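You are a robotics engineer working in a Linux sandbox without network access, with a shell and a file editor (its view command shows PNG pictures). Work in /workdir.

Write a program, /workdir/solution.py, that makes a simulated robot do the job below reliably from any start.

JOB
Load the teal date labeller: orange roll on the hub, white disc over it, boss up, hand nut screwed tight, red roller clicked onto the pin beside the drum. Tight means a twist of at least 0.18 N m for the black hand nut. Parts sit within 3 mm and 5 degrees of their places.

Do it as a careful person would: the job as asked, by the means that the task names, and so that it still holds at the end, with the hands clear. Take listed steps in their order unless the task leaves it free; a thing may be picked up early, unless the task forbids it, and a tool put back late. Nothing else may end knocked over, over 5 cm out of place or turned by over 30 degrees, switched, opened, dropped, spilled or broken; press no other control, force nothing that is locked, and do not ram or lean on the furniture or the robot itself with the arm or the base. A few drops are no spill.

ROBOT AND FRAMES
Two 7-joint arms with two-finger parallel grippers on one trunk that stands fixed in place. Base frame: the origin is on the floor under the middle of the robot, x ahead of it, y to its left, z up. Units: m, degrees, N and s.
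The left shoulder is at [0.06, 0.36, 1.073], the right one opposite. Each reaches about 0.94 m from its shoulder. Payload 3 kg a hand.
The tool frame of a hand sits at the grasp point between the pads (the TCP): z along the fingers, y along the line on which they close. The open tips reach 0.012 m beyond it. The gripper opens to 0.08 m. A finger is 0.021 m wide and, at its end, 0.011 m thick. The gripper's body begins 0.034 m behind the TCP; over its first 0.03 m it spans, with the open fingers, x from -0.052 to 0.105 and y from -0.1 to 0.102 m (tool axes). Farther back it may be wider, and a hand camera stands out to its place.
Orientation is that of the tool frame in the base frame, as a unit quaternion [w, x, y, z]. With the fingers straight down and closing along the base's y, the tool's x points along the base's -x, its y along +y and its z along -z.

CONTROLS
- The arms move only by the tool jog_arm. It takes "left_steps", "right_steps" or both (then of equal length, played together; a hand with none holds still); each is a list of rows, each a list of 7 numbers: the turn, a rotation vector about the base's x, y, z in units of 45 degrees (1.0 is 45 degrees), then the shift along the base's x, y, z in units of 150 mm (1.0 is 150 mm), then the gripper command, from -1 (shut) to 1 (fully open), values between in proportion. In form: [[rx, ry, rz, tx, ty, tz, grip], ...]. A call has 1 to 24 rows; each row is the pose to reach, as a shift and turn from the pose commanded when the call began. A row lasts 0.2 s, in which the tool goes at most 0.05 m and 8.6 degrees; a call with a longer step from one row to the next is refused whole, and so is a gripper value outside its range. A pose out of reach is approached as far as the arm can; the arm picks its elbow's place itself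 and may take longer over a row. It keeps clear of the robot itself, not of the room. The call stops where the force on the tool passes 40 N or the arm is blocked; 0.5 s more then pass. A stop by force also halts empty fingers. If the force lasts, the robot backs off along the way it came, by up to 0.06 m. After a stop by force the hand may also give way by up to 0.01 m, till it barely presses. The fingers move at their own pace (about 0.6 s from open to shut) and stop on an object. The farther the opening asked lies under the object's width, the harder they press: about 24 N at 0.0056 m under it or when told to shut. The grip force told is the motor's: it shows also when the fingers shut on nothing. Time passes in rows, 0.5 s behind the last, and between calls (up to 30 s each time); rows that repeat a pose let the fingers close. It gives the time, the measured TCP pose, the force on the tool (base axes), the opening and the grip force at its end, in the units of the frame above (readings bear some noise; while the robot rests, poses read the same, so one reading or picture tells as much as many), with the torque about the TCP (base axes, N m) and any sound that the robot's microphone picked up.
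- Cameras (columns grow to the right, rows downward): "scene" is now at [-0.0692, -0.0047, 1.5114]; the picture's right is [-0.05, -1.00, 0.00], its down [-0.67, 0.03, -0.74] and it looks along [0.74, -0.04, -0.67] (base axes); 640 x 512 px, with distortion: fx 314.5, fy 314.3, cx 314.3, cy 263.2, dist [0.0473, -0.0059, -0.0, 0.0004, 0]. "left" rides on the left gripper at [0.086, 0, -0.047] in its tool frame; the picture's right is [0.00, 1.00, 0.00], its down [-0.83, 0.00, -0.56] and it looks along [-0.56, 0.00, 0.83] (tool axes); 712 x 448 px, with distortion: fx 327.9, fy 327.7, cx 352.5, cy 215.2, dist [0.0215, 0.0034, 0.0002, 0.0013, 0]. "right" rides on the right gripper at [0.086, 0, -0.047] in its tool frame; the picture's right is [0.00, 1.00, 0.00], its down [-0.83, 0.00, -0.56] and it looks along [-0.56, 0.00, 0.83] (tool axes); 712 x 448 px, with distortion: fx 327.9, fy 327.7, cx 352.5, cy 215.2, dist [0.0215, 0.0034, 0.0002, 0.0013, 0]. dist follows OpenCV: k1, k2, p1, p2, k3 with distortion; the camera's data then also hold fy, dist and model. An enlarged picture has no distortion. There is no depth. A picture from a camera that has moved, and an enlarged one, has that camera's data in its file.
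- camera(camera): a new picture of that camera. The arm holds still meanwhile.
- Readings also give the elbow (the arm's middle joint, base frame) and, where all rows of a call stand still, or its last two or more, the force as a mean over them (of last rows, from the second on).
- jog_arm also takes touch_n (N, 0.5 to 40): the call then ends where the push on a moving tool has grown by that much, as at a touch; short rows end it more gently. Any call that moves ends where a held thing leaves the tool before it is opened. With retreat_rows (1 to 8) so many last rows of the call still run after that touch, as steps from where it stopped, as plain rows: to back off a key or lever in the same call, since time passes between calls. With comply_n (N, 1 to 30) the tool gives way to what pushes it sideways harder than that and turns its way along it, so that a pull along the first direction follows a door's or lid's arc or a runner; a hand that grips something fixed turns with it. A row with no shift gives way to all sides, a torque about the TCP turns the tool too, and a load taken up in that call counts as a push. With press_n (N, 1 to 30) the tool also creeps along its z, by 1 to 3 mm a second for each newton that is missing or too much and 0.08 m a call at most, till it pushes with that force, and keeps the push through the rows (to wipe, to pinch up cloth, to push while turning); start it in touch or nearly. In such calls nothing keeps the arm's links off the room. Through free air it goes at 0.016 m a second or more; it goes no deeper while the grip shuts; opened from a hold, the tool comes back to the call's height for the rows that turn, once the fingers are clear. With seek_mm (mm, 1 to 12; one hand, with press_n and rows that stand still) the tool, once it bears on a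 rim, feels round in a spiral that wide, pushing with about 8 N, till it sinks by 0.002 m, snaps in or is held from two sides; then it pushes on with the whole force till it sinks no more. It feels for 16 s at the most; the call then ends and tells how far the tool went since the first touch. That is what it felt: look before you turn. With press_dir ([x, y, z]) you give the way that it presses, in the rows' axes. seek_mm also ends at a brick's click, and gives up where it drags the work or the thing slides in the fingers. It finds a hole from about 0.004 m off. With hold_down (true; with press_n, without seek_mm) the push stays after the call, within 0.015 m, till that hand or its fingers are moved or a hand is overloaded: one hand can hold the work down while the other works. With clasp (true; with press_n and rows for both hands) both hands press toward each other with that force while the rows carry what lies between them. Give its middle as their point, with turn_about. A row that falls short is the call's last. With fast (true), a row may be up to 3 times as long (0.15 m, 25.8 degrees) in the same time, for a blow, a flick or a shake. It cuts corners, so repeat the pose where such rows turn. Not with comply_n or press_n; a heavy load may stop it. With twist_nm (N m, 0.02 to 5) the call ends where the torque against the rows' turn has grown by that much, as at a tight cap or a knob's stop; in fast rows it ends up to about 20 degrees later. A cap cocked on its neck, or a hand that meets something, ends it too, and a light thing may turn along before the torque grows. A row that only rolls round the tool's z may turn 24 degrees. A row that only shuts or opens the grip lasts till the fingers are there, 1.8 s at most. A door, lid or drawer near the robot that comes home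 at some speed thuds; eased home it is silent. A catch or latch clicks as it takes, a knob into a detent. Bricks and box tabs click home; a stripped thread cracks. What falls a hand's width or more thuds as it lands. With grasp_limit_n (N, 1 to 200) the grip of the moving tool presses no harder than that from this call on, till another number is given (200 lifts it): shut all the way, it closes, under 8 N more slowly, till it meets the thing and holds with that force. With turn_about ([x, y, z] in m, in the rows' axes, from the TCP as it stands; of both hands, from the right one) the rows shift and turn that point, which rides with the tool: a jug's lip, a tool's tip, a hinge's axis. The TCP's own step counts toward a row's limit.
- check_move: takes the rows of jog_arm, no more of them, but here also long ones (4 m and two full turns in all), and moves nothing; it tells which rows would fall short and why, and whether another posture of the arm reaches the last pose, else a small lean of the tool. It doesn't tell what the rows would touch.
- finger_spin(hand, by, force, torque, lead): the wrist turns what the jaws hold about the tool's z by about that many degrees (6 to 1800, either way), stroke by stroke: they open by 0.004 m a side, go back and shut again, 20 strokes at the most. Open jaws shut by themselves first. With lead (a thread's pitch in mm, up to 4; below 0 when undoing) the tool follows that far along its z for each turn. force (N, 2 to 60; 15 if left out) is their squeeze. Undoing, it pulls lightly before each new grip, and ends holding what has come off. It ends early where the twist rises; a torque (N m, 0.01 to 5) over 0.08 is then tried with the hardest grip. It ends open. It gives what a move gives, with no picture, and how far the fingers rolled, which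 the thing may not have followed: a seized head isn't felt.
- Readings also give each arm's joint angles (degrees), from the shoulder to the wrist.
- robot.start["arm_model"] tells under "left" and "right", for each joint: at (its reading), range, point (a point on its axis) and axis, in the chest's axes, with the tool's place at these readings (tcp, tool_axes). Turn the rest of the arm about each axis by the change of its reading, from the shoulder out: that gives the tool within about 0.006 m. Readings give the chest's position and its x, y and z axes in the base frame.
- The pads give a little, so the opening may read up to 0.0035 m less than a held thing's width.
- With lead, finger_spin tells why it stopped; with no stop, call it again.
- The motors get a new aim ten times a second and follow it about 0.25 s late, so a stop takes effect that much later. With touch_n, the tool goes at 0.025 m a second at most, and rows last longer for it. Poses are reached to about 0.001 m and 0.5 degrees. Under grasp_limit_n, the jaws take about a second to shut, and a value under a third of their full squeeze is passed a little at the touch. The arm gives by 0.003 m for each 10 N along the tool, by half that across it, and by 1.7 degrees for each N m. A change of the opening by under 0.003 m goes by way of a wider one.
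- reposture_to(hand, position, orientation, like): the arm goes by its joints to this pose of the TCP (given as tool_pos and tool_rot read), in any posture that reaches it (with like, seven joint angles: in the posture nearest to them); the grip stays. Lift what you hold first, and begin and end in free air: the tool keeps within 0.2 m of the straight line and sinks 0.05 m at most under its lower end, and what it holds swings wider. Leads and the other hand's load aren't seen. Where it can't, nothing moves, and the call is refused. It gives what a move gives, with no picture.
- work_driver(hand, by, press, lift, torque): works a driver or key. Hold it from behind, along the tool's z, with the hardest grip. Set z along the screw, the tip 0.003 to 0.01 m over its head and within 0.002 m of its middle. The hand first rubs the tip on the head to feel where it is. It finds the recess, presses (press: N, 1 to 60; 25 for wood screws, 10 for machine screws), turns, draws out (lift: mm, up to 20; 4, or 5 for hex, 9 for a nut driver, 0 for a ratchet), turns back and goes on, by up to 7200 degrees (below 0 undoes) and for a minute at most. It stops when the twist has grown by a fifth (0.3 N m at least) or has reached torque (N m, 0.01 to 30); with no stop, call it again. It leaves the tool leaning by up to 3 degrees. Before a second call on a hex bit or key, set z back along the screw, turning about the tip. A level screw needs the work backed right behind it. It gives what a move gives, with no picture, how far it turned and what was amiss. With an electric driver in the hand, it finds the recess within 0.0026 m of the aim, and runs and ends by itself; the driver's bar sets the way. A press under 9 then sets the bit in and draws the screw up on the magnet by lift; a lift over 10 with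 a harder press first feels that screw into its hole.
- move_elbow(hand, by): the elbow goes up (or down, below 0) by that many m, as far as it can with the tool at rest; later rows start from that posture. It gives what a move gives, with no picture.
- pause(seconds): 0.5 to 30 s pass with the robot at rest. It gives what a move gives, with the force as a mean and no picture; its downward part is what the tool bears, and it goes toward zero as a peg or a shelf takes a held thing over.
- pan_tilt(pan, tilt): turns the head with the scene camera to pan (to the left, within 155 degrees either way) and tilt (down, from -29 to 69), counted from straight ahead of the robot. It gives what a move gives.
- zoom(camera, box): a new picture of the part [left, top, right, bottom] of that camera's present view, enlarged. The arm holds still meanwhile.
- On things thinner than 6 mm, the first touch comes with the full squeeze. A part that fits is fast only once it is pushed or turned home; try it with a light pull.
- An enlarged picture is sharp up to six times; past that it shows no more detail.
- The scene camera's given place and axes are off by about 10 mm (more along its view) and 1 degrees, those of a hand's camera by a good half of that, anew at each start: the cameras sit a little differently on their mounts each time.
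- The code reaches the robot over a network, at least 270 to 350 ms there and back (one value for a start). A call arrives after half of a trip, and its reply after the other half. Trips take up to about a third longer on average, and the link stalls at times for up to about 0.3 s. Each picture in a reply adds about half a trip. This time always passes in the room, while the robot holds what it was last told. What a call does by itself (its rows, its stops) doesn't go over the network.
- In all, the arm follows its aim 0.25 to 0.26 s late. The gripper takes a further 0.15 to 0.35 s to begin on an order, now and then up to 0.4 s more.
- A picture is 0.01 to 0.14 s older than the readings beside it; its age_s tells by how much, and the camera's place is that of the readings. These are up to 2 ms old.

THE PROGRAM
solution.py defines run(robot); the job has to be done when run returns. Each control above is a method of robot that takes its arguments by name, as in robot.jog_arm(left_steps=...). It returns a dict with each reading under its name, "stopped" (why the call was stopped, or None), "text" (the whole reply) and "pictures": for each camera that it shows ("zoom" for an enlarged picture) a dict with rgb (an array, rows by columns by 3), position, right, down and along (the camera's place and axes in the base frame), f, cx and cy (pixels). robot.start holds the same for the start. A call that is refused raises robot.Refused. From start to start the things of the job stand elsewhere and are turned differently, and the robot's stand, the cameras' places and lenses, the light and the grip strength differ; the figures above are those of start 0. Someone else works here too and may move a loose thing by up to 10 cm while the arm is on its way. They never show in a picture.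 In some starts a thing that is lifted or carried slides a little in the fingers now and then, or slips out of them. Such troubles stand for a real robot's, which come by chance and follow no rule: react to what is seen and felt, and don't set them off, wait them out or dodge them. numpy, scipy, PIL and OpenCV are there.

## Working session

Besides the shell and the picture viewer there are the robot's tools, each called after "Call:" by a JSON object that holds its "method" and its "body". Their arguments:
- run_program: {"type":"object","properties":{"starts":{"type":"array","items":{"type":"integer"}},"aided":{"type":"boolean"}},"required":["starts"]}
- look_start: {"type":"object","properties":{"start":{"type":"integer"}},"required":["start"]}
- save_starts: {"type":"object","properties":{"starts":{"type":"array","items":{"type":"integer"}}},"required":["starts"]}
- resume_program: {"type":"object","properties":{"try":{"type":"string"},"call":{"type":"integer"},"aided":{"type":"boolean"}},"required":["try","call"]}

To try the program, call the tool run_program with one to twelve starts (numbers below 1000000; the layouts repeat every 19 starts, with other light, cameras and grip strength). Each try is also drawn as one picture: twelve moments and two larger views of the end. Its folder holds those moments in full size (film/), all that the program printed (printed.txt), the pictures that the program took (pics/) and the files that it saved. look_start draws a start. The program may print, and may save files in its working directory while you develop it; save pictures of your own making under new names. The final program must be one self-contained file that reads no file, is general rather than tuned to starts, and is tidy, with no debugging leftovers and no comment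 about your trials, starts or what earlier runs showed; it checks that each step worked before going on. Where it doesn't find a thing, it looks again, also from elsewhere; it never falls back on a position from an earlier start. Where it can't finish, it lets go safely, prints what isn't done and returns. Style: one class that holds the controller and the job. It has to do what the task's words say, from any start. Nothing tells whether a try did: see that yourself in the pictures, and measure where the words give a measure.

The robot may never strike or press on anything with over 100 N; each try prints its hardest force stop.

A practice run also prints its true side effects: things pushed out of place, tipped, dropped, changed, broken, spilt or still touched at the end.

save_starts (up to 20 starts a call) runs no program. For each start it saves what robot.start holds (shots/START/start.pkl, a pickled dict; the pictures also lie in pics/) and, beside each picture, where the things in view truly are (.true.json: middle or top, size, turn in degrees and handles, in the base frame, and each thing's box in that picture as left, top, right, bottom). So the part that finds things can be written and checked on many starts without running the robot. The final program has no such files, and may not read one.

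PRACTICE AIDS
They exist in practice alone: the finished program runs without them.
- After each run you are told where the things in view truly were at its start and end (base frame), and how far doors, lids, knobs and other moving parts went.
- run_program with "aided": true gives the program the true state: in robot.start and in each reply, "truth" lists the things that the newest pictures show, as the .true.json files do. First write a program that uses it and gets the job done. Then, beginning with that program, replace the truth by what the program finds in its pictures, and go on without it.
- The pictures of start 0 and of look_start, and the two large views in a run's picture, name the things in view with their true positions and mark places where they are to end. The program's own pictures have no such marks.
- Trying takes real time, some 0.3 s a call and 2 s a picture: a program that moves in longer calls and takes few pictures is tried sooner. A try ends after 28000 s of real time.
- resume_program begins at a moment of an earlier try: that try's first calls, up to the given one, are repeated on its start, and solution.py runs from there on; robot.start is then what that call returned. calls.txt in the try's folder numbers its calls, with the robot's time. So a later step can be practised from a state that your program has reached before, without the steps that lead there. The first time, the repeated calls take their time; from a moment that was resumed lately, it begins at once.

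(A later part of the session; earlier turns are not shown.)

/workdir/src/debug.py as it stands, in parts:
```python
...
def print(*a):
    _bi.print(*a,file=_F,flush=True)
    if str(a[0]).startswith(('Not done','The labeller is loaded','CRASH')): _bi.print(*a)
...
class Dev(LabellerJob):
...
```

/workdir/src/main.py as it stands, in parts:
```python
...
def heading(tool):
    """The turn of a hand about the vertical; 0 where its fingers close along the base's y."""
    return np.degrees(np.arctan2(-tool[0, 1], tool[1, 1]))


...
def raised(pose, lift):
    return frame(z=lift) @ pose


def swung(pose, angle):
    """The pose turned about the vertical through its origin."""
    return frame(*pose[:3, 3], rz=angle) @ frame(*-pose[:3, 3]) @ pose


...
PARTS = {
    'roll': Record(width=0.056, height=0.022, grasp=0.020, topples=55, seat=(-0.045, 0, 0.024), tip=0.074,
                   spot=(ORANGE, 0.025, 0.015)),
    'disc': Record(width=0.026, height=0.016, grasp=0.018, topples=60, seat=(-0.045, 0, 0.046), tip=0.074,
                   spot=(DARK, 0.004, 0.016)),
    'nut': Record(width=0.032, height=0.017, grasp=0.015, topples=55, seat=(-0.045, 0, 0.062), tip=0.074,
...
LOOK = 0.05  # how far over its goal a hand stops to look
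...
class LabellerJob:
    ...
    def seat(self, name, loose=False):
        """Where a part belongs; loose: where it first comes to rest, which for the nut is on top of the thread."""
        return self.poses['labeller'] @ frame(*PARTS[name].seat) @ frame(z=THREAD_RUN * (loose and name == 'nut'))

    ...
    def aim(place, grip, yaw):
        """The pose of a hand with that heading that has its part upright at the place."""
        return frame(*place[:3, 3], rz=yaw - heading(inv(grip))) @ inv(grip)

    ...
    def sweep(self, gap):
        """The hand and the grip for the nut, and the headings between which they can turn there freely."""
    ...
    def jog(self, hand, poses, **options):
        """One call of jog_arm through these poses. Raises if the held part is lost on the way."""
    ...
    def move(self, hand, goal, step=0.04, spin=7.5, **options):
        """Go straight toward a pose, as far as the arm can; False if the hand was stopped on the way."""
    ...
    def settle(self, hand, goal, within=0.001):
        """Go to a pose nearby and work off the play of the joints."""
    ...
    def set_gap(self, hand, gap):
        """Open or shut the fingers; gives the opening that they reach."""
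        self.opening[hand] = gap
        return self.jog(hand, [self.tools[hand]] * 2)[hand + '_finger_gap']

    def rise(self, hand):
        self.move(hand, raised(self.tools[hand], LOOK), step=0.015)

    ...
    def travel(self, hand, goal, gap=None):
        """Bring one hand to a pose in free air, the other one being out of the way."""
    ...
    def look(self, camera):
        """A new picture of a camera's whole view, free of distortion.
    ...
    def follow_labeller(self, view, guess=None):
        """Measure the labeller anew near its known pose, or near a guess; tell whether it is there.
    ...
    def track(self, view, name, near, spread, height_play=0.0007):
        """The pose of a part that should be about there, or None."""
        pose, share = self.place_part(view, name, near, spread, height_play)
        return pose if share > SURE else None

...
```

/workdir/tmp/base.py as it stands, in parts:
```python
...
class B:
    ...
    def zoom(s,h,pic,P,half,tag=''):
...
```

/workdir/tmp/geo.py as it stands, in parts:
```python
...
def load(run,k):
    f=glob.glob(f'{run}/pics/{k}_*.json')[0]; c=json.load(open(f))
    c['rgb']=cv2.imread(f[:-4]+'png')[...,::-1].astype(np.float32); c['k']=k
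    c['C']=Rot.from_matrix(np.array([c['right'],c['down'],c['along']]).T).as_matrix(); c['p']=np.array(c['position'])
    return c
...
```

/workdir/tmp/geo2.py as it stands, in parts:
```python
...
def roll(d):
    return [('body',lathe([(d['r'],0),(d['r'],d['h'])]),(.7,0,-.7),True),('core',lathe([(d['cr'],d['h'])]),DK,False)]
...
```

View /workdir/tmp/m3.png

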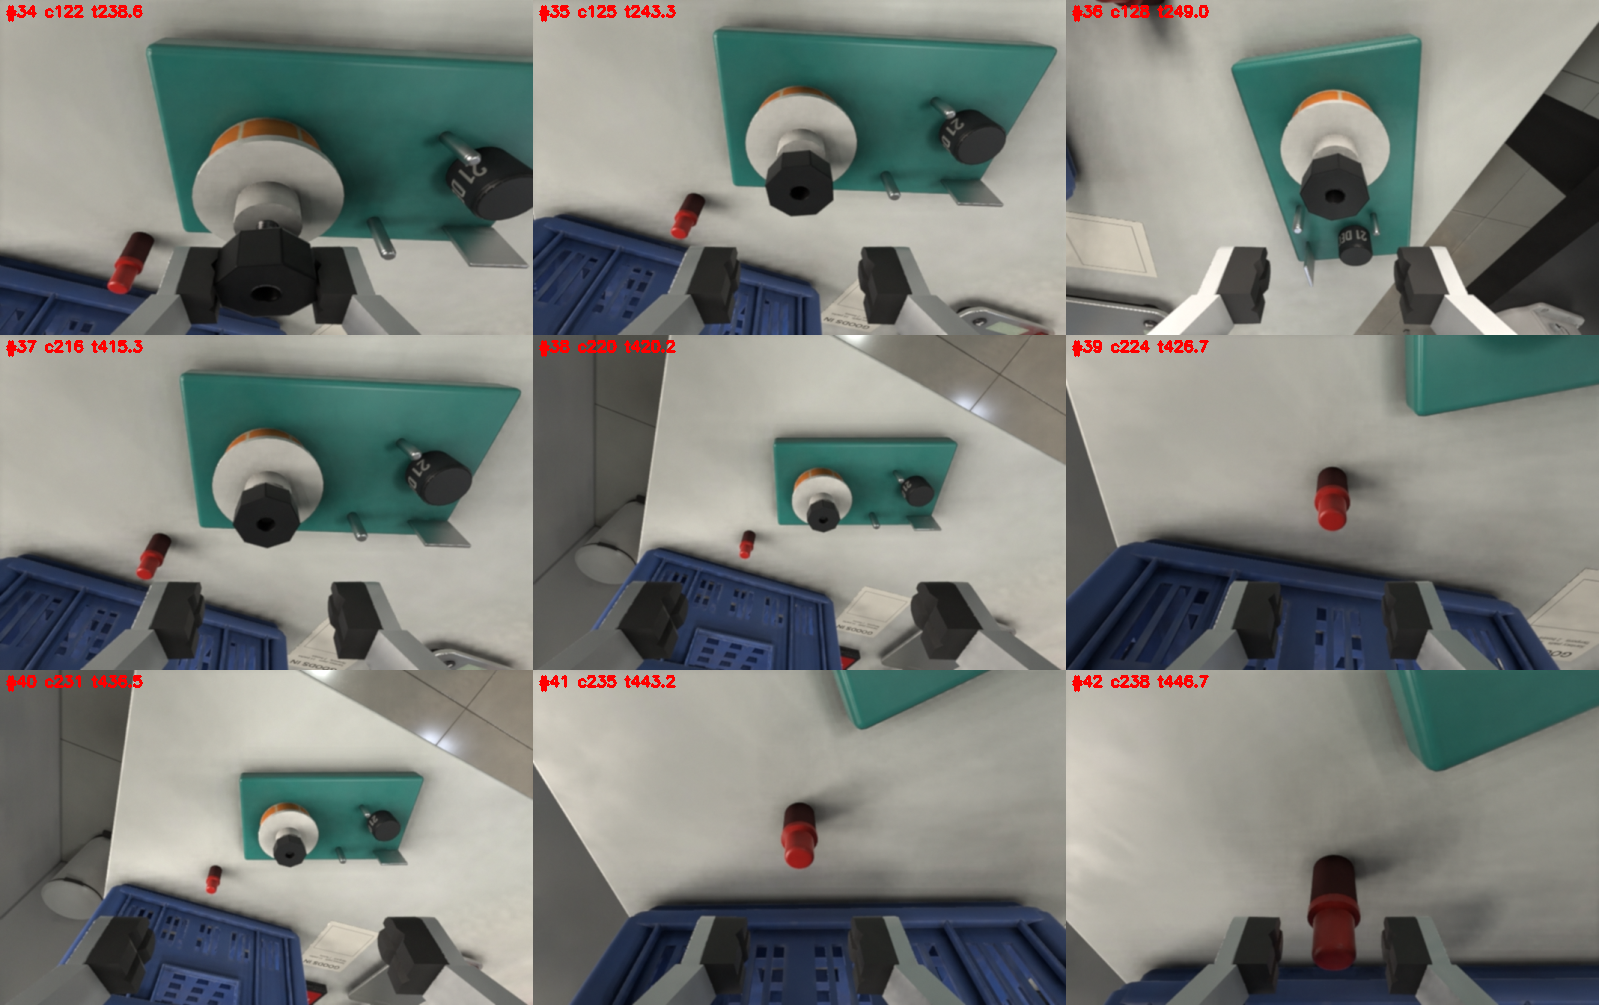

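```bash
cd /workdir; grep -l "crack\|thud" runs/0*/debug.txt; cat > src/probe.py <<'E'


def probe(j, sign):
    gap = PARTS['nut'].width + 0.012
    hand, grip, first, last = j.sweep(gap)
    mid = (first + last) / 2
    j.travel(hand, raised(j.aim(j.seat('nut'), grip, mid), LOOK), gap=gap)
    v = j.look(hand); j.follow_labeller(v)
    p = j.track(v, 'nut', j.seat('nut'), 0.003, height_play=0.004)
    mid += (heading(p) + 22.5 - mid + 22.5) % 45 - 22.5
    start = raised(j.aim(j.seat('nut'), grip, mid), 0.001)
    j.settle(hand, raised(start, 0.026)); j.move(hand, start, touch_n=5); j.settle(hand, start)
    j.set_gap(hand, 0); j.quiet = True
    here = j.tools[hand]
    for k in range(0, 14):
        r = j.jog(hand, [swung(here, sign * 1.5 * k)])
        t = [j.robot.pause(seconds=0.5)[hand + '_wrist_torque'][2] for _ in range(4)]
        j.robot.zoom(camera=hand, box=[0, 0, 712, 448])
        print('PROBE', sign * 1.5 * k, 'twist %.2f' % np.mean(t), 'nut', j.truth['black hand nut']['yaw'], 'labeller', j.truth['date labeller']['yaw'])
    j.set_gap(hand, gap); j.rise(hand)
def run(robot):
    j = Dev(robot)
    try:
        j.run(); probe(j, -1); probe(j, 1)
    except Exception: print('CRASH', _tb.format_exc())
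E
cat src/main.py src/debug.py src/probe.py > solution.py; python3 -m py_compile solution.py
```

```text
runs/018_start15/debug.txt
runs/025_start7/debug.txt
```

Call:
{"method": "run_program", "body": {"starts": [110,120], "aided": true}}

```text
start 110: the program ran to its end; ended at 727 s after 446 calls; force stops 0; side effects: none; picture: runs/032_start110/film.png
truly, at the start (base frame, m): date labeller middle [0.606, -0.152, 0.887], turned -100.0 degrees; orange label roll middle [0.526, 0.072, 0.861], turned 53.0 degrees; white guide disc middle [0.619, 0.062, 0.858], turned 99.0 degrees; black hand nut middle [0.471, -0.146, 0.858], turned 124.0 degrees; red ink roller middle [0.72, -0.25, 0.87], turned 73.0 degrees; bench scale tare button middle [0.739, 0.175, 0.869], slid to -0.0 (shut 0.0, open 0.002); scale power switch middle [0.739, 0.288, 0.872], turned to -9.0 degrees (shut -9.0, open 9.0); bench scale middle [0.825, 0.23, 0.859], turned -90.0 degrees; goods-in card middle [0.805, 0.045, 0.85], turned -87.0 degrees
truly, at the end (base frame, m): date labeller middle [0.605, -0.153, 0.887], turned -99.0 degrees; orange label roll middle [0.612, -0.109, 0.885], turned 45.0 degrees; white guide disc middle [0.612, -0.108, 0.904], turned 87.0 degrees; black hand nut middle [0.612, -0.109, 0.921], turned 121.0 degrees; red ink roller middle [0.621, -0.192, 0.894], turned 91.0 degrees; goods-in card middle [0.805, 0.045, 0.85], turned -87.0 degrees; bench scale tare button middle [0.739, 0.175, 0.869], slid to -0.0 (shut 0.0, open 0.002); picking crate middle [0.975, -0.195, 0.935], turned 0.0 degrees; ink pad lid middle [0.963, 0.045, 0.866], turned to -0.0 degrees (shut 0.0, open 175.0); red ink pad middle [0.966, 0.045, 0.857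], turned -90.0 degrees; bench scale middle [0.825, 0.23, 0.859], turned -90.0 degrees; scale power switch middle [0.739, 0.288, 0.872], turned to -9.0 degrees (shut -9.0, open 9.0)
truly, parts that move: bench scale tare button slides from 0 (shut) to 2 (open) mm: -0 at the start, -0 to -0 on the way, -0 at the end; scale power switch turns from -9 (shut) to 9 (open) degrees: -9 at the start, -9 to -9 on the way, -9 at the end; ink pad lid turns from 0 (shut) to 175 (open) degrees: -0 at the start, -0 to -0 on the way, -0 at the end; print key slides from 0 (shut) to 3 (open) mm: -0 at the start, -0 to -0 on the way, -0 at the end
The labeller is loaded.

start 120: the program ran to its end; ended at 763 s after 451 calls; force stops 0; side effects: none; picture: runs/032_start120/film.png
truly, at the start (base frame, m): date labeller middle [0.644, -0.068, 0.887], turned 86.0 degrees; orange label roll middle [0.568, 0.119, 0.861], turned 34.0 degrees; white guide disc middle [0.764, -0.034, 0.858], turned 71.0 degrees; black hand nut middle [0.548, -0.071, 0.858], turned 170.0 degrees; red ink roller middle [0.776, -0.109, 0.87], turned -10.0 degrees; bench scale tare button middle [0.789, 0.225, 0.869], slid to -0.0 (shut 0.0, open 0.002); scale power switch middle [0.789, 0.338, 0.872], turned to -9.0 degrees (shut -9.0, open 9.0)
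truly, at the end (base frame, m): date labeller middle [0.642, -0.068, 0.887], turned 85.0 degrees; orange label roll middle [0.638, -0.113, 0.885], turned 18.0 degrees; white guide disc middle [0.638, -0.113, 0.904], turned 94.0 degrees; black hand nut middle [0.638, -0.113, 0.921], turned 143.0 degrees; red ink roller middle [0.624, -0.031, 0.894], turned 31.0 degrees; goods-in card middle [0.855, 0.095, 0.85], turned -87.0 degrees; bench scale tare button middle [0.789, 0.225, 0.869], slid to -0.0 (shut 0.0, open 0.002); picking crate middle [1.025, -0.145, 0.935], turned 0.0 degrees; ink pad lid middle [1.013, 0.095, 0.866], turned to -0.0 degrees (shut 0.0, open 175.0); red ink pad middle [1.016, 0.095, 0.857], turned -90.0 degrees
truly, parts that move: bench scale tare button slides from 0 (shut) to 2 (open) mm: -0 at the start, -0 to -0 on the way, -0 at the end; scale power switch turns from -9 (shut) to 9 (open) degrees: -9 at the start, -9 to -9 on the way, -9 at the end; ink pad lid turns from 0 (shut) to 175 (open) degrees: -0 at the start, -0 to -0 on the way, -0 at the end; print key slides from 0 (shut) to 3 (open) mm: -0 at the start, -0 to -0 on the way, -0 at the end
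The labeller is loaded.
```

```bash
cd /workdir; cp src/main.py solution.py; for r in 110 120; do echo == $r; grep "TWISTS\|CRASH\|Trying\|gone home" runs/032_start$r/debug.txt | cut -c1-200; grep PROBE runs/032_start$r/debug.txt | cut -c7- | paste - - ; done; grep -h "crack\|thud" runs/018_start15/debug.txt runs/025_start7/debug.txt | cut -c1-330
```

```text
== 110
  TWISTS [0.11, 0.14, 0.19, 0.25, 0.4]
-0.0 twist -0.06 nut 107.0 labeller -100.0	-1.5 twist 0.02 nut 107.0 labeller -100.0
-3.0 twist -0.07 nut 108.0 labeller -100.0	-4.5 twist 0.03 nut 108.0 labeller -100.0
-6.0 twist 0.04 nut 107.0 labeller -100.0	-7.5 twist 0.04 nut 107.0 labeller -100.0
-9.0 twist 0.16 nut 105.0 labeller -100.0	-10.5 twist 0.14 nut 105.0 labeller -100.0
-12.0 twist 0.12 nut 104.0 labeller -99.0	-13.5 twist 0.08 nut 102.0 labeller -99.0
-15.0 twist 0.26 nut 101.0 labeller -99.0	-16.5 twist 0.14 nut 100.0 labeller -100.0
-18.0 twist 0.19 nut 99.0 labeller -100.0	-19.5 twist 0.21 nut 98.0 labeller -100.0
0.0 twist -0.13 nut 98.0 labeller -100.0	1.5 twist -0.18 nut 100.0 labeller -100.0
3.0 twist -0.08 nut 102.0 labeller -100.0	4.5 twist -0.07 nut 103.0 labeller -100.0
6.0 twist -0.04 nut 105.0 labeller -100.0	7.5 twist -0.09 nut 106.0 labeller -100.0
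9.0 twist -0.11 nut 108.0 labeller -100.0	10.5 twist -0.11 nut 110.0 labeller -100.0
12.0 twist -0.11 nut 111.0 labeller -100.0	13.5 twist -0.03 nut 113.0 labeller -99.0
15.0 twist -0.06 nut 115.0 labeller -99.0	16.5 twist -0.05 nut 117.0 labeller -99.0
18.0 twist -0.08 nut 119.0 labeller -99.0	19.5 twist -0.08 nut 121.0 labeller -99.0
== 120
  TWISTS [0.11, 0.14, 0.07, 0.29, 0.25, 0.4]
-0.0 twist 0.12 nut 133.0 labeller 85.0	-1.5 twist 0.15 nut 133.0 labeller 85.0
-3.0 twist 0.05 nut 133.0 labeller 85.0	-4.5 twist 0.11 nut 132.0 labeller 85.0
-6.0 twist 0.10 nut 132.0 labeller 85.0	-7.5 twist 0.06 nut 132.0 labeller 85.0
-9.0 twist 0.06 nut 132.0 labeller 84.0	-10.5 twist -0.00 nut 132.0 labeller 84.0
-12.0 twist 0.09 nut 132.0 labeller 84.0	-13.5 twist 0.01 nut 132.0 labeller 84.0
-15.0 twist 0.02 nut 132.0 labeller 84.0	-16.5 twist 0.01 nut 132.0 labeller 84.0
-18.0 twist 0.00 nut 132.0 labeller 84.0	-19.5 twist -0.08 nut 132.0 labeller 84.0
0.0 twist 0.05 nut 132.0 labeller 84.0	1.5 twist 0.10 nut 132.0 labeller 84.0
3.0 twist 0.03 nut 132.0 labeller 84.0	4.5 twist -0.01 nut 132.0 labeller 84.0
6.0 twist 0.06 nut 132.0 labeller 84.0	7.5 twist -0.01 nut 133.0 labeller 84.0
9.0 twist -0.03 nut 133.0 labeller 84.0	10.5 twist -0.03 nut 135.0 labeller 85.0
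12.0 twist -0.01 nut 136.0 labeller 85.0	13.5 twist -0.04 nut 137.0 labeller 85.0
15.0 twist -0.14 nut 139.0 labeller 85.0	16.5 twist -0.08 nut 140.0 labeller 84.0
18.0 twist -0.12 nut 142.0 labeller 84.0	19.5 twist -0.05 nut 143.0 labeller 85.0
   c57 t102.4 l n3  at [527.1  69.9 977.2] yaw -31 err [-0.5 -1.4  1.7] 0.0 F[0.1, -0.3, 0.6] T[-0.02, -0.05, 0.04] gap 0.045 0.1  {'heard': 'thud'}
   c126 t233.5 l n2  at [580.8 -42.7 954.3] yaw -32 err [-0.3  0.8 -0.1] 0.0 F[0.5, 1.1, 0.1] T[-0.04, 0.02, -0.01] gap 0.043 0.0  {'heard': 'thud', 'stops so far': '1, the hardest at 40 N'}
```

```bash
cd /workdir; grep -l "finger_spin" runs/*/solution.py | tr '\n' ' '; echo; ls runs | sed 's/_start/ /' | awk '{a[$1]=a[$1]" "$2} END{for(k in a) print k":"a[k]}' | sort | head -20; python3 - <<'E'
import pickle
L=pickle.load(open('runs/031_start124/log.pkl','rb'))
print(L[-1]['truth']['black hand nut'])
E
```

```text
runs/005_start0/solution.py runs/007_start0/solution.py 
002: 3
003: 0
004: 0
005: 0
006: 0
007: 0
008: 0 11 14 3
009: 0
010: 0
011: 0 2
012: 0 2
013: 0 1 2 4
014: 0 1 10 11 2 3 4 5 6 7 8 9
015: 0
016: 0
017: 0 3 5 6 7 9
018: 12 13 15 16 17 18 20 21 23 27 29 30
019: 0
020: 13
021: 13 15 19 20 22 28 29 36 37 49 5 6
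{'name': 'black hand nut', 'centre': [0.549, -0.024, 0.921], 'size': [0.032, 0.032, 0.017], 'yaw': 153.0, 'tilt': 0, 'foot_top_z': [0.912, 0.929]}
```

```bash
cd /workdir; grep -B12 -A6 "TWISTS" runs/032_start110/debug.txt | cut -c1-260; grep -A14 "The labeller is loaded" runs/032_start110/debug.txt runs/032_start120/debug.txt | cut -c25-260
```

```text
   c159 t313.9 l n13 {'twist_nm': 0.1} at [ 613.8 -108.   927.3] yaw -115 err [0.7 0.8 0. ] 0.3 F[-1.4, 5.3, 0.1] T[-0.05, 0.02, -0.03] gap 0.0311 40.6  
   c165 t326.0 l n13 {'twist_nm': 0.1} at [ 613.8 -107.7  927.7] yaw -116 err [ 0.9  1.2 -0.2] 0.5 F[2.4, 0.7, -0.4] T[0.05, -0.01, -0.01] gap 0.0311 40.3  
   c169 t335.6 l n13 {'twist_nm': 0.1} at [ 614.3 -107.9  927.6] yaw -116 err [ 1.1  1.1 -0.2] 0.6 F[-2.1, 2.5, 1.7] T[0.01, 0.03, 0.0] gap 0.0305 40.6  
   c178 t350.3 l n13 {'twist_nm': 0.1} at [ 614.5 -107.7  927.3] yaw -115 err [1.4 1.8 0.2] 0.2 F[1.6, 1.8, 0.6] T[0.01, -0.02, -0.01] gap 0.031 40.7  
   c183 t360.9 l n13 {'twist_nm': 0.1} at [ 614.7 -107.9  927.3] yaw -115 err [ 1.3  1.2 -0.2] 0.3 F[1.6, 3.3, 0.4] T[-0.06, 0.05, 0.0] gap 0.0313 40.9  
   c188 t371.5 l n13 {'twist_nm': 0.1} at [ 614.6 -107.3  928. ] yaw -115 err [ 1.8  2.3 -0.2] 0.4 F[4.3, 3.6, -0.3] T[-0.02, 0.04, -0.03] gap 0.0314 41.2  
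   c194 t382.7 l n13 {'twist_nm': 0.1} at [ 613.9 -108.8  928.4] yaw -116 err [-0.1 -0.1  0. ] 0.3 F[-0.6, 3.3, 1.0] T[-0.05, 0.02, 0.08] gap 0.031 41.4  
   c198 t391.4 l n13 {'twist_nm': 0.1} at [ 614.1 -108.2  927.8] yaw -116 err [0.6 0.7 0. ] 0.5 F[-0.7, 0.2, 0.2] T[0.1, -0.06, 0.02] gap 0.031 41.5  
   c203 t401.6 l n13 {'twist_nm': 0.1} at [ 614.3 -108.1  928.3] yaw -115 err [0.8 0.9 0.1] 0.2 F[2.9, 2.8, -0.3] T[-0.05, 0.06, -0.04] gap 0.0309 40.6  
   c207 t410.8 l n13 {'twist_nm': 0.1} at [ 613.9 -108.7  927.4] yaw -115 err [-0.  0.  0.] 0.1 F[0.2, -0.5, 0.5] T[0.02, 0.05, -0.04] gap 0.0311 40.9  
   c211 t420.0 l n13 {'twist_nm': 0.1} at [ 613.9 -107.9  927.8] yaw -115 err [0.6 0.7 0. ] 0.3 F[2.6, 1.4, -0.5] T[-0.01, -0.02, 0.0] gap 0.0311 40.6  
   c215 t427.7 l n13 {'twist_nm': 0.1} at [ 613.9 -108.3  928.2] yaw -24 err [-0.  -0.1  0.4] 91.6 F[0.1, -1.7, -0.3] T[-0.08, 0.08, 0.11] gap 0.031 41.0 stopped in row 7 (left hand): the torque grew by the amount asked; the 
  TWISTS [0.11, 0.14, 0.19, 0.25, 0.4]
   c222 t436.1 l n4  at [ 614.3 -107.7  978.3] yaw -44 err [ 0.5 -0.3  0.1] 0.0 F[0.4, 0.8, 0.4] T[-0.04, -0.04, 0.03] gap 0.0441 0.0  
  LOOK 37 c223 left tighten
  fit labeller [follow_labeller] [ 606.  -154.4  850.3] yaw -99.5 slant 0.0 share 0.90 moved [ 0.1 -1.1  0. ] truth [0.606, -0.153, 0.887] yaw -100.0 tilt 0 [0.85, 0.924]
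  fit nut [place_part] [ 613.8 -110.3  911.8] yaw -72.6 slant 0.0 share 0.88 moved [ 0.3 -0.2 -0.5] truth [0.614, -0.108, 0.921] yaw 107.0 tilt 0 [0.912, 0.929]
Done: screw the nut tight.
   c224 t438.2 l n3  at [ 611.5 -107.1 1071. ] yaw -44 err [-2.3  1.3  0.7] 0.1 F[0.6, -0.8, 0.3] T[-0.04, 0.02, 0.02] gap 0.0441 0.1  
txt:The labeller is loaded.
txt-  SWEEP left lean 0 (np.float64(34.72524337228907), np.float64(-115.27475662771091))
txt-   c260 t508.4 l n19  at [ 611.  -109.4 1072. ] yaw -40 err [-2.8 -0.2  1.7] 0.1 F[0.0, 0.0, -0.1] T[-0.05, -0.04, 0.02] gap 0.0441 0.0  
txt-   c261 t509.9 l n3  at [ 615.1 -109.   975.7] yaw -40 err [ 1.3  0.2 -1.6] 0.1 F[-0.4, -0.4, 0.8] T[-0.01, 0.01, 0.02] gap 0.0441 0.0  
txt-  LOOK 46 c262 left probe
txt-  fit labeller [follow_labeller] [ 606.3 -154.2  850.3] yaw -99.6 slant 0.0 share 0.83 moved [ 0.1 -0.7  0. ] truth [0.606, -0.153, 0.887] yaw -100.0 tilt 0 [0.85, 0.924]
txt-  fit nut [place_part] [ 614.2 -110.3  911.6] yaw -72.5 slant 0.0 share 0.93 moved [ 0.5 -0.5 -0.7] truth [0.614, -0.109, 0.921] yaw 107.0 tilt 0 [0.912, 0.929]
txt-   c263 t511.8 l n2  at [ 613.8 -110.1  953.8] yaw -50 err [ 0.1 -0.2 -0.5] 0.3 F[0.7, -0.2, 1.0] T[-0.02, 0.02, 0.01] gap 0.0441 0.1  
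txt-   c264 t513.7 l n1 {'touch_n': 5} at [ 613.7 -109.6  928.5] yaw -50 err [-0.   0.3  0.2] 0.4 F[0.0, -0.4, 0.1] T[0.0, 0.0, 0.01] gap 0.0441 0.0  
txt-   c265 t515.8 l n2  at [ 613.9 -109.   928.2] yaw -50 err [ 0.2  0.6 -0.3] 0.2 F[0.9, -1.2, -0.3] T[0.0, 0.18, -0.03] gap 0.0306 41.1  
txt-PROBE -0.0 twist -0.06 nut 107.0 labeller -100.0
txt-PROBE -1.5 twist 0.02 nut 107.0 labeller -100.0
txt-PROBE -3.0 twist -0.07 nut 108.0 labeller -100.0
txt-PROBE -4.5 twist 0.03 nut 108.0 labeller -100.0
txt-PROBE -6.0 twist 0.04 nut 107.0 labeller -100.0

txt:The labeller is loaded.
txt-  SWEEP right lean 0 (np.float64(103.14511837987085), np.float64(-46.85488162012914))
txt-   c260 t519.8 r n2  at [ 401.1 -373.6 1201.1] yaw 0 err [0.1 0.1 1.3] 0.3 F[-0.3, 0.1, -0.5] T[0.0, 0.01, -0.01] gap 0.0443 0.1  
txt-   c261 t522.7 r n10  at [ 636.8 -111.  1065.9] yaw 28 err [-2.5  1.4 -4.4] 0.4 F[0.6, -1.2, 0.2] T[0.05, 0.0, -0.03] gap 0.0443 0.0  
txt-   c262 t524.2 r n3  at [ 639.2 -114.8  976.5] yaw 28 err [-0.1 -2.4 -0.8] 0.2 F[-0.3, -0.1, -0.2] T[0.0, 0.03, -0.02] gap 0.0443 0.0  
txt-  LOOK 46 c263 right probe
txt-  fit labeller [follow_labeller] [642.6 -67.9 850.3] yaw 85.1 slant 0.0 share 0.93 moved [-0.6 -0.3  0. ] truth [0.643, -0.069, 0.887] yaw 85.0 tilt 0 [0.85, 0.924]
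txt-  fit nut [place_part] [ 639.6 -111.9  911.4] yaw 89.0 slant 0.0 share 0.95 moved [ 0.9  0.8 -0.9] truth [0.639, -0.114, 0.921] yaw 133.0 tilt 0 [0.912, 0.929]
txt-   c264 t526.2 r n2  at [ 639.2 -112.6  956.1] yaw 21 err [0.5 0.1 1.8] 0.2 F[-0.1, -0.2, -0.5] T[0.01, -0.01, 0.02] gap 0.0443 0.0  
txt-   c265 t527.5 r n1  at [ 639.7 -112.5  954. ] yaw 22 err [ 1.   0.2 -0.3] 0.2 F[-0.3, 1.0, 0.4] T[0.0, 0.02, -0.02] gap 0.0443 0.0  
txt-   c266 t528.7 r n1  at [ 638.5 -111.5  955.5] yaw 22 err [-0.2  1.2  1.2] 0.2 F[-0.7, -0.4, 0.3] T[0.01, -0.01, 0.01] gap 0.0443 0.1  
txt-   c267 t530.0 r n1  at [ 638.7 -112.2  953.8] yaw 21 err [-0.   0.5 -0.5] 0.3 F[-0.5, -0.2, -0.2] T[-0.04, 0.01, 0.0] gap 0.0443 0.1  
txt-   c268 t532.0 r n1 {'touch_n': 5} at [ 637.5 -114.4  927.8] yaw 21 err [-1.2 -1.7 -0.5] 0.4 F[0.3, -0.1, -0.4] T[0.05, 0.0, -0.03] gap 0.0443 0.0  
txt-   c269 t533.1 r n1  at [ 640.  -112.1  929.5] yaw 21 err [1.3 0.6 1.2] 0.3 F[0.8, -0.4, 0.2] T[0.0, 0.03, -0.01] gap 0.0443 0.0  
txt-   c270 t534.3 r n1  at [ 638.4 -112.4  928.2] yaw 21 err [-0.3  0.3 -0.1] 0.3 F[0.4, 0.2, 0.4] T[0.01, -0.01, 0.02] gap 0.0443 0.2  
```

```bash
cd /workdir; for r in 005 006 007 009 010; do echo "=== $r"; ls runs/${r}_start0 | tr '\n' ' '; wc -l runs/${r}_start0/printed.txt; done; echo; grep -n -i "spin\|twist" runs/005_start0/printed.txt | cut -c1-420 | tail -8; echo ---; grep -n -i "spin\|twist" runs/007_start0/printed.txt | cut -c1-420 | tail -8
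```

```text
=== 005
calls.txt film.png log.pkl printed.txt solution.py 60 runs/005_start0/printed.txt
=== 006
calls.txt film.png log.pkl printed.txt solution.py 66 runs/006_start0/printed.txt
=== 007
calls.txt film.png log.pkl printed.txt solution.py 28 runs/007_start0/printed.txt
=== 009
calls.txt film.png log.pkl printed.txt solution.py 9 runs/009_start0/printed.txt
=== 010
calls.txt film.png printed.txt solution.py 509 runs/010_start0/printed.txt

59:stopped: the twist at the wrist rose to the torque asked for
---
5:time: 282.3 | right_mean force: [0.07, 0.06, -0.23] | right_wrist_torque: [0.01, 0.01, 0.0] | right_finger_gap: 0.0476 | right_grip_force: 0.1 | fingers rolled: 11.0 | strokes: 2 | stopped: the twist at the wrist rose to the torque asked for
```

```bash
cd /workdir; cut -c1-200 runs/007_start0/printed.txt; echo ----; tail -22 runs/005_start0/printed.txt | cut -c1-200; echo ----; grep -n "finger_spin" -B3 -A22 runs/007_start0/solution.py | cut -c1-220 | tail -50
```

```text
   nut 99.0 [0.59, -0.049, 0.921] lab 14.0 [0.634, -0.038, 0.887] disc -45.0
move right t 265.6 err [-0.1943  0.715   0.7   ] [ 0.1719 -0.2977  0.0015] F [-0.5, 0.4, 0.2] T [0.01, 0.03, -0.04] gap 0.0497 0.0 stopped None {}
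move right t 267.1 err [-0.4886  0.4299  0.2   ] [ 0.1719 -0.2977  0.0015] F [0.5, 0.7, 0.0] T [0.01, -0.01, 0.02] gap 0.0497 0.1 stopped None {}
move right t 268.6 err [-0.1829  0.2449  0.3   ] [ 0.1719 -0.2977  0.0015] F [-0.3, 0.4, 0.1] T [0.0, 0.02, 0.01] gap 0.0497 0.3 stopped None {}
time: 282.3 | right_mean force: [0.07, 0.06, -0.23] | right_wrist_torque: [0.01, 0.01, 0.0] | right_finger_gap: 0.0476 | right_grip_force: 0.1 | fingers rolled: 11.0 | strokes: 2 | stopped: the twist 
   nut 87.0 [0.59, -0.049, 0.921] lab 14.0 [0.634, -0.038, 0.887] disc -45.0
move right t 285.2 err [0.1057 0.215  0.5   ] [ 0.2713 -0.2405 -0.0978] F [0.2, -0.1, 0.3] T [-0.01, -0.01, 0.02] gap 0.0498 0.0 stopped None {}
move right t 286.8 err [-0.4886 -0.0701 -1.    ] [ 0.2713 -0.2405 -0.0978] F [-0.2, 0.1, -0.9] T [0.0, -0.04, 0.02] gap 0.0498 0.2 stopped None {}
move right t 288.2 err [-0.9829 -0.5551 -0.2   ] [ 0.2713 -0.2405 -0.0978] F [-0.5, -0.5, -0.3] T [0.05, 0.0, -0.01] gap 0.0498 0.0 stopped None {}
time: 297.6 | right_mean force: [-0.07, 0.05, -0.25] | right_wrist_torque: [0.01, 0.0, -0.02] | right_finger_gap: 0.0491 | right_grip_force: 0.0 | fingers rolled: 120.0 | strokes: 2
   nut 79.0 [0.59, -0.049, 0.921] lab 14.0 [0.634, -0.038, 0.887] disc -46.0
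move right t 302.6 err [-0.1943  0.015  -0.3   ] [ 0.0154 -0.2559  0.1581] F [0.4, -0.7, -1.0] T [-0.01, 0.0, -0.03] gap 0.0503 0.0 stopped None {}
time: 313.6 | right_mean force: [-0.46, -0.9, 0.01] | right_wrist_torque: [0.02, 0.0, 0.01] | right_finger_gap: 0.0479 | right_grip_force: 0.0 | fingers rolled: 120.0 | strokes: 2
   nut 77.0 [0.589, -0.048, 0.921] lab 14.0 [0.633, -0.038, 0.887] disc -46.0
move right t 318.7 err [-0.1943 -0.585  -0.1   ] [-0.0573  0.0993  0.1581] F [-0.7, -0.7, 0.5] T [0.02, -0.01, 0.03] gap 0.0497 0.2 stopped None {}
move right t 320.2 err [-0.1886 -0.7701 -0.1   ] [-0.0573  0.0993  0.1581] F [0.2, 0.4, 0.0] T [0.0, -0.04, 0.01] gap 0.0497 0.1 stopped None {}
time: 330.4 | right_mean force: [-0.3, -1.08, 0.1] | right_wrist_torque: [0.0, -0.01, -0.01] | right_finger_gap: 0.0477 | right_grip_force: 0.1 | fingers rolled: 120.0 | strokes: 2
   nut 75.0 [0.588, -0.048, 0.921] lab 13.0 [0.632, -0.038, 0.887] disc -47.0
move right t 335.4 err [-0.4943  0.415   0.5   ] [ 0.1719 -0.2977  0.2572] F [0.1, 0.1, -0.5] T [0.0, 0.02, -0.01] gap 0.0494 0.1 stopped None {}
move right t 336.9 err [0.2114 0.5299 0.    ] [ 0.1719 -0.2977  0.2572] F [-0.2, -0.7, -0.4] T [0.01, 0.04, -0.02] gap 0.0494 0.0 stopped None {}
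move right t 338.5 err [ 0.9171  0.6449 -0.5   ] [ 0.1719 -0.2977  0.2572] F [0.4, 0.0, -0.3] T [0.0, 0.01, -0.01] gap 0.0494 0.1 stopped None {}
time: 348.6 | right_mean force: [-0.22, -0.79, 0.15] | right_wrist_torque: [0.01, 0.03, -0.02] | right_finger_gap: 0.0478 | right_grip_force: 0.0 | fingers rolled: 120.0 | strokes: 2
   nut 74.0 [0.587, -0.047, 0.921] lab 12.0 [0.631, -0.038, 0.887] disc -47.0
move right t 353.4 err [ 0.6057  0.315  -0.2   ] [0.0992 0.0573 0.2572] F [-0.6, 0.3, 0.6] T [0.01, -0.02, 0.04] gap 0.0495 0.1 stopped None {}
move right t 354.9 err [ 0.2114  0.8299 -0.1   ] [0.0992 0.0573 0.2572] F [-0.6, -1.0, -0.3] T [-0.04, 0.05, -0.01] gap 0.0495 0.0 stopped None {}
move right t 356.4 err [ 0.2171  1.0449 -0.4   ] [0.0992 0.0573 0.2572] F [-0.1, 0.0, -0.1] T [-0.04, 0.0, 0.05] gap 0.0495 0.0 stopped None {}
time: 366.5 | right_mean force: [-0.84, -0.42, -0.31] | right_wrist_torque: [0.0, -0.02, 0.0] | right_finger_gap: 0.0478 | right_grip_force: 0.0 | fingers rolled: 120.0 | strokes: 2
   nut 72.0 [0.586, -0.047, 0.921] lab 12.0 [0.63, -0.038, 0.887] disc -48.0
----
right_force: [-0.7, 0.0, -0.7]
right_mean force: [-0.02, 0.08, 0.01]
right_wrist_torque: [0.03, -0.02, 0.01]
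right_finger_gap: 0.0478
right_grip_force: 0.0
right_joint angles: [18.4, 22.3, 12.3, 111.9, -3.5, 46.7, 7.9]
fingers rolled: 720.0
strokes: 6
  z [0.0001 0.0002 0.0718] {'name': 'black hand nut', 'centre': [0.59, -0.049, 0.921], 'size': [0.032, 0.032, 0.017], 'yaw': 99.0, 'tilt': 0, 'foot_top_z': [0.912, 0.929]} [0.634, -0.038, 0.887] 14.0
time: 292.7
right_tool_pos: [0.5895, -0.0494, 0.9213]
right_tool_rot: [-0.001, -0.529, 0.848, 0.015]
right_force: [-0.2, 0.1, -0.9]
right_mean force: [-0.03, 0.31, 0.02]
right_wrist_torque: [0.0, -0.04, 0.02]
right_finger_gap: 0.0471
right_grip_force: 0.1
right_joint angles: [12.8, 22.7, 18.2, 112.3, -7.2, 46.4, -29.1]
fingers rolled: 137.0
strokes: 4
stopped: the twist at the wrist rose to the torque asked for
  z [-0.0009 -0.0003  0.0713] {'name': 'black hand nut', 'centre': [0.59, -0.049, 0.921], 'size': [0.032, 0.032, 0.017], 'yaw': 78.0, 'tilt': 0, 'foot_top_z': [0.912, 0.929]} [0.634, -0.038, 0.887] 14
----
80-    tr()
81-    for tq in (0.2,0.3,0.4,0.5,0.7,1.0):
82-        b.exact(h,hub+Z*0.075,down(60))
83:        say(robot.finger_spin(hand=h,by=120,lead=1.25,torque=tq)); tr()
```

```bash
cd /workdir; sed -n 209,224p runs/032_start110/calls.txt | paste - - - -; cat > tmp/exp_head.py <<'E'
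import numpy as np
class X:
    def __init__(s, robot, hand):
        s.r, s.h, s.g = robot, hand, -1
        s.yaw = s.head(robot.start); s.y0 = s.yaw
    def head(s, r):
        from scipy.spatial.transform import Rotation
        m = Rotation.from_quat(np.roll(r[s.h + '_tool_rot'], -1)).as_matrix()
        return np.degrees(np.arctan2(-m[0, 1], m[1, 1]))
    def turn(s, by, rows=1, **o):
        r = s.r.jog_arm(**{s.h + '_steps': [[0, 0, by * (k + 1) / rows / 45, 0, 0, 0, s.g] for k in range(rows)]}, **o)
        s.yaw = s.head(r); s.last = r
        return r[s.h + '_wrist_torque'][2]
    def grip(s, gap):
        s.g = gap / 0.04 - 1; s.turn(0, 2)
    def truth(s):
        t = {k['name']: k for k in s.r.zoom(camera=s.h, box=[0, 0, 712, 448])['truth']}
        return 'nut %s lab %s disc %s' % tuple(t[k]['yaw'] for k in ('black hand nut', 'date labeller', 'white guide disc'))
    def rest(s, n):
        return [s.r.pause(seconds=0.5)[s.h + '_wrist_torque'][2] for _ in range(n)]
    def say(s, *a):
        r = s.last
        print('hand %.1f' % s.yaw, *a, s.truth(), 'gap', r[s.h + '_finger_gap'], 'F', r[s.h + '_force'], (r['stopped'] or '')[:18])
E
cat tmp/exp_head.py > solution.py; cat >> solution.py <<'E'
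def run(robot):
    x = X(robot, 'left')
    x.say(x.turn(0))
    x.say(x.turn(-30, 4))
    for k in range(26):
        t = x.turn(-3)
        x.say('twist', t, 'rest', x.rest(5) if k in (10, 14, 18, 22) else '')
E
```

```text
209 414.6 s jog_arm	210 416.5 s jog_arm	211 420.0 s jog_arm	212 421.6 s jog_arm
213 423.8 s jog_arm	214 425.6 s jog_arm	215 427.7 s jog_arm	216 428.8 s jog_arm
217 429.8 s jog_arm	218 430.8 s jog_arm	219 431.8 s jog_arm	220 432.8 s jog_arm
221 434.5 s jog_arm	222 436.1 s jog_arm	223 436.4 s zoom	224 438.2 s jog_arm
```

Call:
{"method": "resume_program", "body": {"try": "032_start110", "call": 214, "aided": true}}

```text
start 110: the program ran to its end; ended at 496 s after 76 calls; force stops 0; side effects: dl nut is still touched; picture: runs/033_start110/film.png
truly, at the start (base frame, m): date labeller middle [0.606, -0.152, 0.887], turned -100.0 degrees; orange label roll middle [0.526, 0.072, 0.861], turned 53.0 degrees; white guide disc middle [0.619, 0.062, 0.858], turned 99.0 degrees; black hand nut middle [0.471, -0.146, 0.858], turned 124.0 degrees; red ink roller middle [0.72, -0.25, 0.87], turned 73.0 degrees; bench scale tare button middle [0.739, 0.175, 0.869], slid to -0.0 (shut 0.0, open 0.002); scale power switch middle [0.739, 0.288, 0.872], turned to -9.0 degrees (shut -9.0, open 9.0); bench scale middle [0.825, 0.23, 0.859], turned -90.0 degrees; goods-in card middle [0.805, 0.045, 0.85], turned -87.0 degrees
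truly, at the end (base frame, m): date labeller middle [0.607, -0.153, 0.887], turned -100.0 degrees; orange label roll middle [0.615, -0.109, 0.885], turned 44.0 degrees; white guide disc middle [0.615, -0.109, 0.904], turned 86.0 degrees; black hand nut middle [0.615, -0.109, 0.921], turned 95.0 degrees; red ink roller middle [0.72, -0.25, 0.87], turned 73.0 degrees; goods-in card middle [0.805, 0.045, 0.85], turned -87.0 degrees; bench scale tare button middle [0.739, 0.175, 0.869], slid to -0.0 (shut 0.0, open 0.002); picking crate middle [0.975, -0.195, 0.935], turned 0.0 degrees; ink pad lid middle [0.963, 0.045, 0.866], turned to -0.0 degrees (shut 0.0, open 175.0); red ink pad middle [0.966, 0.045, 0.857], turned -90.0 degrees; bench scale middle [0.825, 0.23, 0.859], turned -90.0 degrees; scale power switch middle [0.739, 0.288, 0.872], turned to -9.0 degrees (shut -9.0, open 9.0)
truly, parts that move: bench scale tare button slides from 0 (shut) to 2 (open) mm: -0 at the start, -0 to -0 on the way, -0 at the end; scale power switch turns from -9 (shut) to 9 (open) degrees: -9 at the start, -9 to -9 on the way, -9 at the end; ink pad lid turns from 0 (shut) to 175 (open) degrees: -0 at the start, -0 to -0 on the way, -0 at the end; print key slides from 0 (shut) to 3 (open) mm: -0 at the start, -0 to -0 on the way, -0 at the end
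sc 87.0 gap 0.0309 F [-1.5, 4.2, 0.4] 
hand 1.9 twist 0.06 rest  nut 155.0 lab -100.0 disc 87.0 gap 0.0309 F [-4.5, 3.9, 0.4] 
hand -1.4 twist -0.06 rest  nut 151.0 lab -100.0 disc 87.0 gap 0.0309 F [-3.2, 5.3, -0.6] 
hand -4.1 twist 0.0 rest  nut 149.0 lab -100.0 disc 87.0 gap 0.0309 F [-2.4, 3.0, 0.4] 
hand -7.1 twist 0.03 rest  nut 146.0 lab -100.0 disc 87.0 gap 0.0309 F [-3.7, 0.8, -0.7] 
hand -10.1 twist 0.0 rest  nut 143.0 lab -100.0 disc 87.0 gap 0.0309 F [-6.2, 4.0, -0.8] 
hand -13.2 twist -0.02 rest  nut 140.0 lab -100.0 disc 87.0 gap 0.0312 F [-5.6, 3.1, -0.5] 
hand -16.1 twist 0.04 rest  nut 137.0 lab -100.0 disc 87.0 gap 0.0308 F [-4.4, 4.1, -0.1] 
hand -19.1 twist 0.05 rest  nut 134.0 lab -100.0 disc 87.0 gap 0.0308 F [-5.9, 5.1, 0.3] 
hand -22.1 twist 0.03 rest  nut 131.0 lab -100.0 disc 86.0 gap 0.0308 F [-5.2, 4.9, 0.3] 
hand -25.2 twist 0.09 rest  nut 128.0 lab -100.0 disc 86.0 gap 0.0308 F [-5.9, 5.7, 1.1] 
hand -28.1 twist 0.08 rest [0.04, 0.05, -0.01, 0.0, -0.01] nut 126.0 lab -100.0 disc 86.0 gap 0.0308 F [-4.6, 7.6, -0.1] 
hand -31.0 twist 0.07 rest  nut 123.0 lab -100.0 disc 86.0 gap 0.0308 F [-2.8, 3.3, -0.1] 
hand -33.9 twist 0.11 rest  nut 120.0 lab -100.0 disc 86.0 gap 0.0308 F [-1.6, 4.5, -0.5] 
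hand -36.8 twist 0.1 rest  nut 118.0 lab -100.0 disc 86.0 gap 0.0308 F [-6.6, 7.6, 1.9] 
hand -39.9 twist 0.17 rest [0.07, 0.07, 0.02, -0.07, -0.07] nut 115.0 lab -100.0 disc 86.0 gap 0.0308 F [-2.1, 2.5, -0.2] 
hand -42.6 twist 0.23 rest  nut 113.0 lab -100.0 disc 86.0 gap 0.0308 F [0.5, 3.4, -0.2] 
hand -45.9 twist 0.21 rest  nut 111.0 lab -100.0 disc 86.0 gap 0.0307 F [0.9, 5.9, 0.2] 
hand -48.7 twist 0.13 rest  nut 111.0 lab -100.0 disc 86.0 gap 0.0303 F [1.3, 3.4, 0.3] 
hand -52.0 twist 0.23 rest [0.06, 0.03, 0.01, -0.07, -0.05] nut 111.0 lab -100.0 disc 86.0 gap 0.0303 F [1.3, 3.3, 0.0] 
hand -54.6 twist 0.34 rest  nut 109.0 lab -100.0 disc 86.0 gap 0.0303 F [1.3, 3.3, 0.8] 
hand -57.5 twist 0.29 rest  nut 107.0 lab -100.0 disc 86.0 gap 0.0303 F [0.9, 2.9, 0.4] 
hand -60.3 twist 0.28 rest  nut 104.0 lab -100.0 disc 86.0 gap 0.0303 F [-0.6, 3.7, 1.0] 
hand -63.5 twist 0.43 rest [0.17, -0.02, 0.26, -0.02, 0.25] nut 102.0 lab -100.0 disc 86.0 gap 0.0303 F [1.8, 2.9, 2.4] 
hand -66.3 twist 0.41 rest  nut 100.0 lab -100.0 disc 86.0 gap 0.0303 F [0.0, 3.5, 1.3] 
hand -69.1 twist 0.49 rest  nut 97.0 lab -100.0 disc 86.0 gap 0.0303 F [2.3, 1.2, -0.4] 
hand -72.2 twist 0.63 rest  nut 95.0 lab -100.0 disc 86.0 gap 0.0304 F [1.2, -0.3, 0.7]
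```

```bash
cd /workdir; cat tmp/exp_head.py > solution.py; cat >> solution.py <<'E'
def run(robot):
    x = X(robot, 'left')
    x.turn(-52, 7); x.rest(4); x.say('start')
    for limit in (0.1, 0.18, 0.18, 0.25, 0.25, 0.32, 0.32, 0.4):
        for k in range(4):
            t = x.turn(-6, 24, twist_nm=limit)
            x.say('limit', limit, 'twist', t)
            if x.last['stopped']: break
        x.rest(6); x.say('rested')
E
```

```text
(no output)
```

Call:
{"method": "resume_program", "body": {"try": "032_start110", "call": 214, "aided": true}}

```text
start 110: the program ran to its end; ended at 582 s after 84 calls; force stops 0; side effects: dl nut is still touched; picture: runs/034_start110/film.png
truly, at the start (base frame, m): date labeller middle [0.606, -0.152, 0.887], turned -100.0 degrees; orange label roll middle [0.526, 0.072, 0.861], turned 53.0 degrees; white guide disc middle [0.619, 0.062, 0.858], turned 99.0 degrees; black hand nut middle [0.471, -0.146, 0.858], turned 124.0 degrees; red ink roller middle [0.72, -0.25, 0.87], turned 73.0 degrees; bench scale tare button middle [0.739, 0.175, 0.869], slid to -0.0 (shut 0.0, open 0.002); scale power switch middle [0.739, 0.288, 0.872], turned to -9.0 degrees (shut -9.0, open 9.0); bench scale middle [0.825, 0.23, 0.859], turned -90.0 degrees; goods-in card middle [0.805, 0.045, 0.85], turned -87.0 degrees
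truly, at the end (base frame, m): date labeller middle [0.607, -0.153, 0.887], turned -100.0 degrees; orange label roll middle [0.615, -0.109, 0.885], turned 44.0 degrees; white guide disc middle [0.615, -0.109, 0.904], turned 86.0 degrees; black hand nut middle [0.615, -0.109, 0.921], turned 104.0 degrees; red ink roller middle [0.72, -0.25, 0.87], turned 73.0 degrees; goods-in card middle [0.805, 0.045, 0.85], turned -87.0 degrees; bench scale tare button middle [0.739, 0.175, 0.869], slid to -0.0 (shut 0.0, open 0.002); picking crate middle [0.975, -0.195, 0.935], turned 0.0 degrees; bench scale middle [0.825, 0.23, 0.859], turned -90.0 degrees; scale power switch middle [0.739, 0.288, 0.872], turned to -9.0 degrees (shut -9.0, open 9.0)
truly, parts that move: bench scale tare button slides from 0 (shut) to 2 (open) mm: -0 at the start, -0 to -0 on the way, -0 at the end; scale power switch turns from -9 (shut) to 9 (open) degrees: -9 at the start, -9 to -9 on the way, -9 at the end
hand -17.5 start nut 135.0 lab -100.0 disc 87.0 gap 0.0309 F [-4.1, 5.4, -0.6] 
hand -23.0 limit 0.1 twist 0.06 nut 130.0 lab -100.0 disc 86.0 gap 0.0309 F [-4.4, 3.9, -0.8] 
hand -28.5 limit 0.1 twist -0.01 nut 125.0 lab -100.0 disc 86.0 gap 0.0312 F [0.0, 0.5, 0.3] stopped in row 22 
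hand -28.5 rested nut 125.0 lab -100.0 disc 86.0 gap 0.0312 F [0.0, 0.5, 0.3] stopped in row 22 
hand -34.4 limit 0.18 twist 0.11 nut 120.0 lab -100.0 disc 86.0 gap 0.0312 F [0.9, -0.7, 0.1] 
hand -39.8 limit 0.18 twist -0.04 nut 116.0 lab -100.0 disc 86.0 gap 0.0312 F [0.5, -0.5, 0.2] stopped in row 24 
hand -39.8 rested nut 116.0 lab -100.0 disc 86.0 gap 0.0312 F [0.5, -0.5, 0.2] stopped in row 24 
hand -40.2 limit 0.18 twist -0.02 nut 116.0 lab -100.0 disc 86.0 gap 0.0311 F [0.6, 0.9, 0.2] stopped in row 4 (
hand -40.2 rested nut 116.0 lab -100.0 disc 86.0 gap 0.0311 F [0.6, 0.9, 0.2] stopped in row 4 (
hand -46.2 limit 0.25 twist -0.02 nut 113.0 lab -100.0 disc 86.0 gap 0.0305 F [0.2, 0.2, 0.5] 
hand -51.4 limit 0.25 twist -0.06 nut 112.0 lab -100.0 disc 86.0 gap 0.0302 F [0.2, -0.1, -0.8] stopped in row 23 
hand -51.4 rested nut 112.0 lab -100.0 disc 86.0 gap 0.0302 F [0.2, -0.1, -0.8] stopped in row 23 
hand -52.4 limit 0.25 twist -0.13 nut 112.0 lab -100.0 disc 86.0 gap 0.0302 F [0.2, -1.2, 0.7] stopped in row 7 (
hand -52.4 rested nut 112.0 lab -100.0 disc 86.0 gap 0.0302 F [0.2, -1.2, 0.7] stopped in row 7 (
hand -55.8 limit 0.32 twist -0.05 nut 109.0 lab -100.0 disc 86.0 gap 0.0302 F [-0.9, -0.9, 0.5] stopped in row 17 
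hand -55.8 rested nut 109.0 lab -100.0 disc 86.0 gap 0.0302 F [-0.9, -0.9, 0.5] stopped in row 17 
hand -56.6 limit 0.32 twist 0.02 nut 108.0 lab -100.0 disc 86.0 gap 0.0302 F [1.1, -0.9, 0.5] stopped in row 7 (
hand -56.6 rested nut 108.0 lab -100.0 disc 86.0 gap 0.0302 F [1.1, -0.9, 0.5] stopped in row 7 (
hand -61.5 limit 0.4 twist 0.16 nut 104.0 lab -100.0 disc 86.0 gap 0.0302 F [1.2, -0.3, -0.2] stopped in row 23 
hand -61.5 rested nut 104.0 lab -100.0 disc 86.0 gap 0.0302 F [1.2, -0.3, -0.2] stopped in row 23
```

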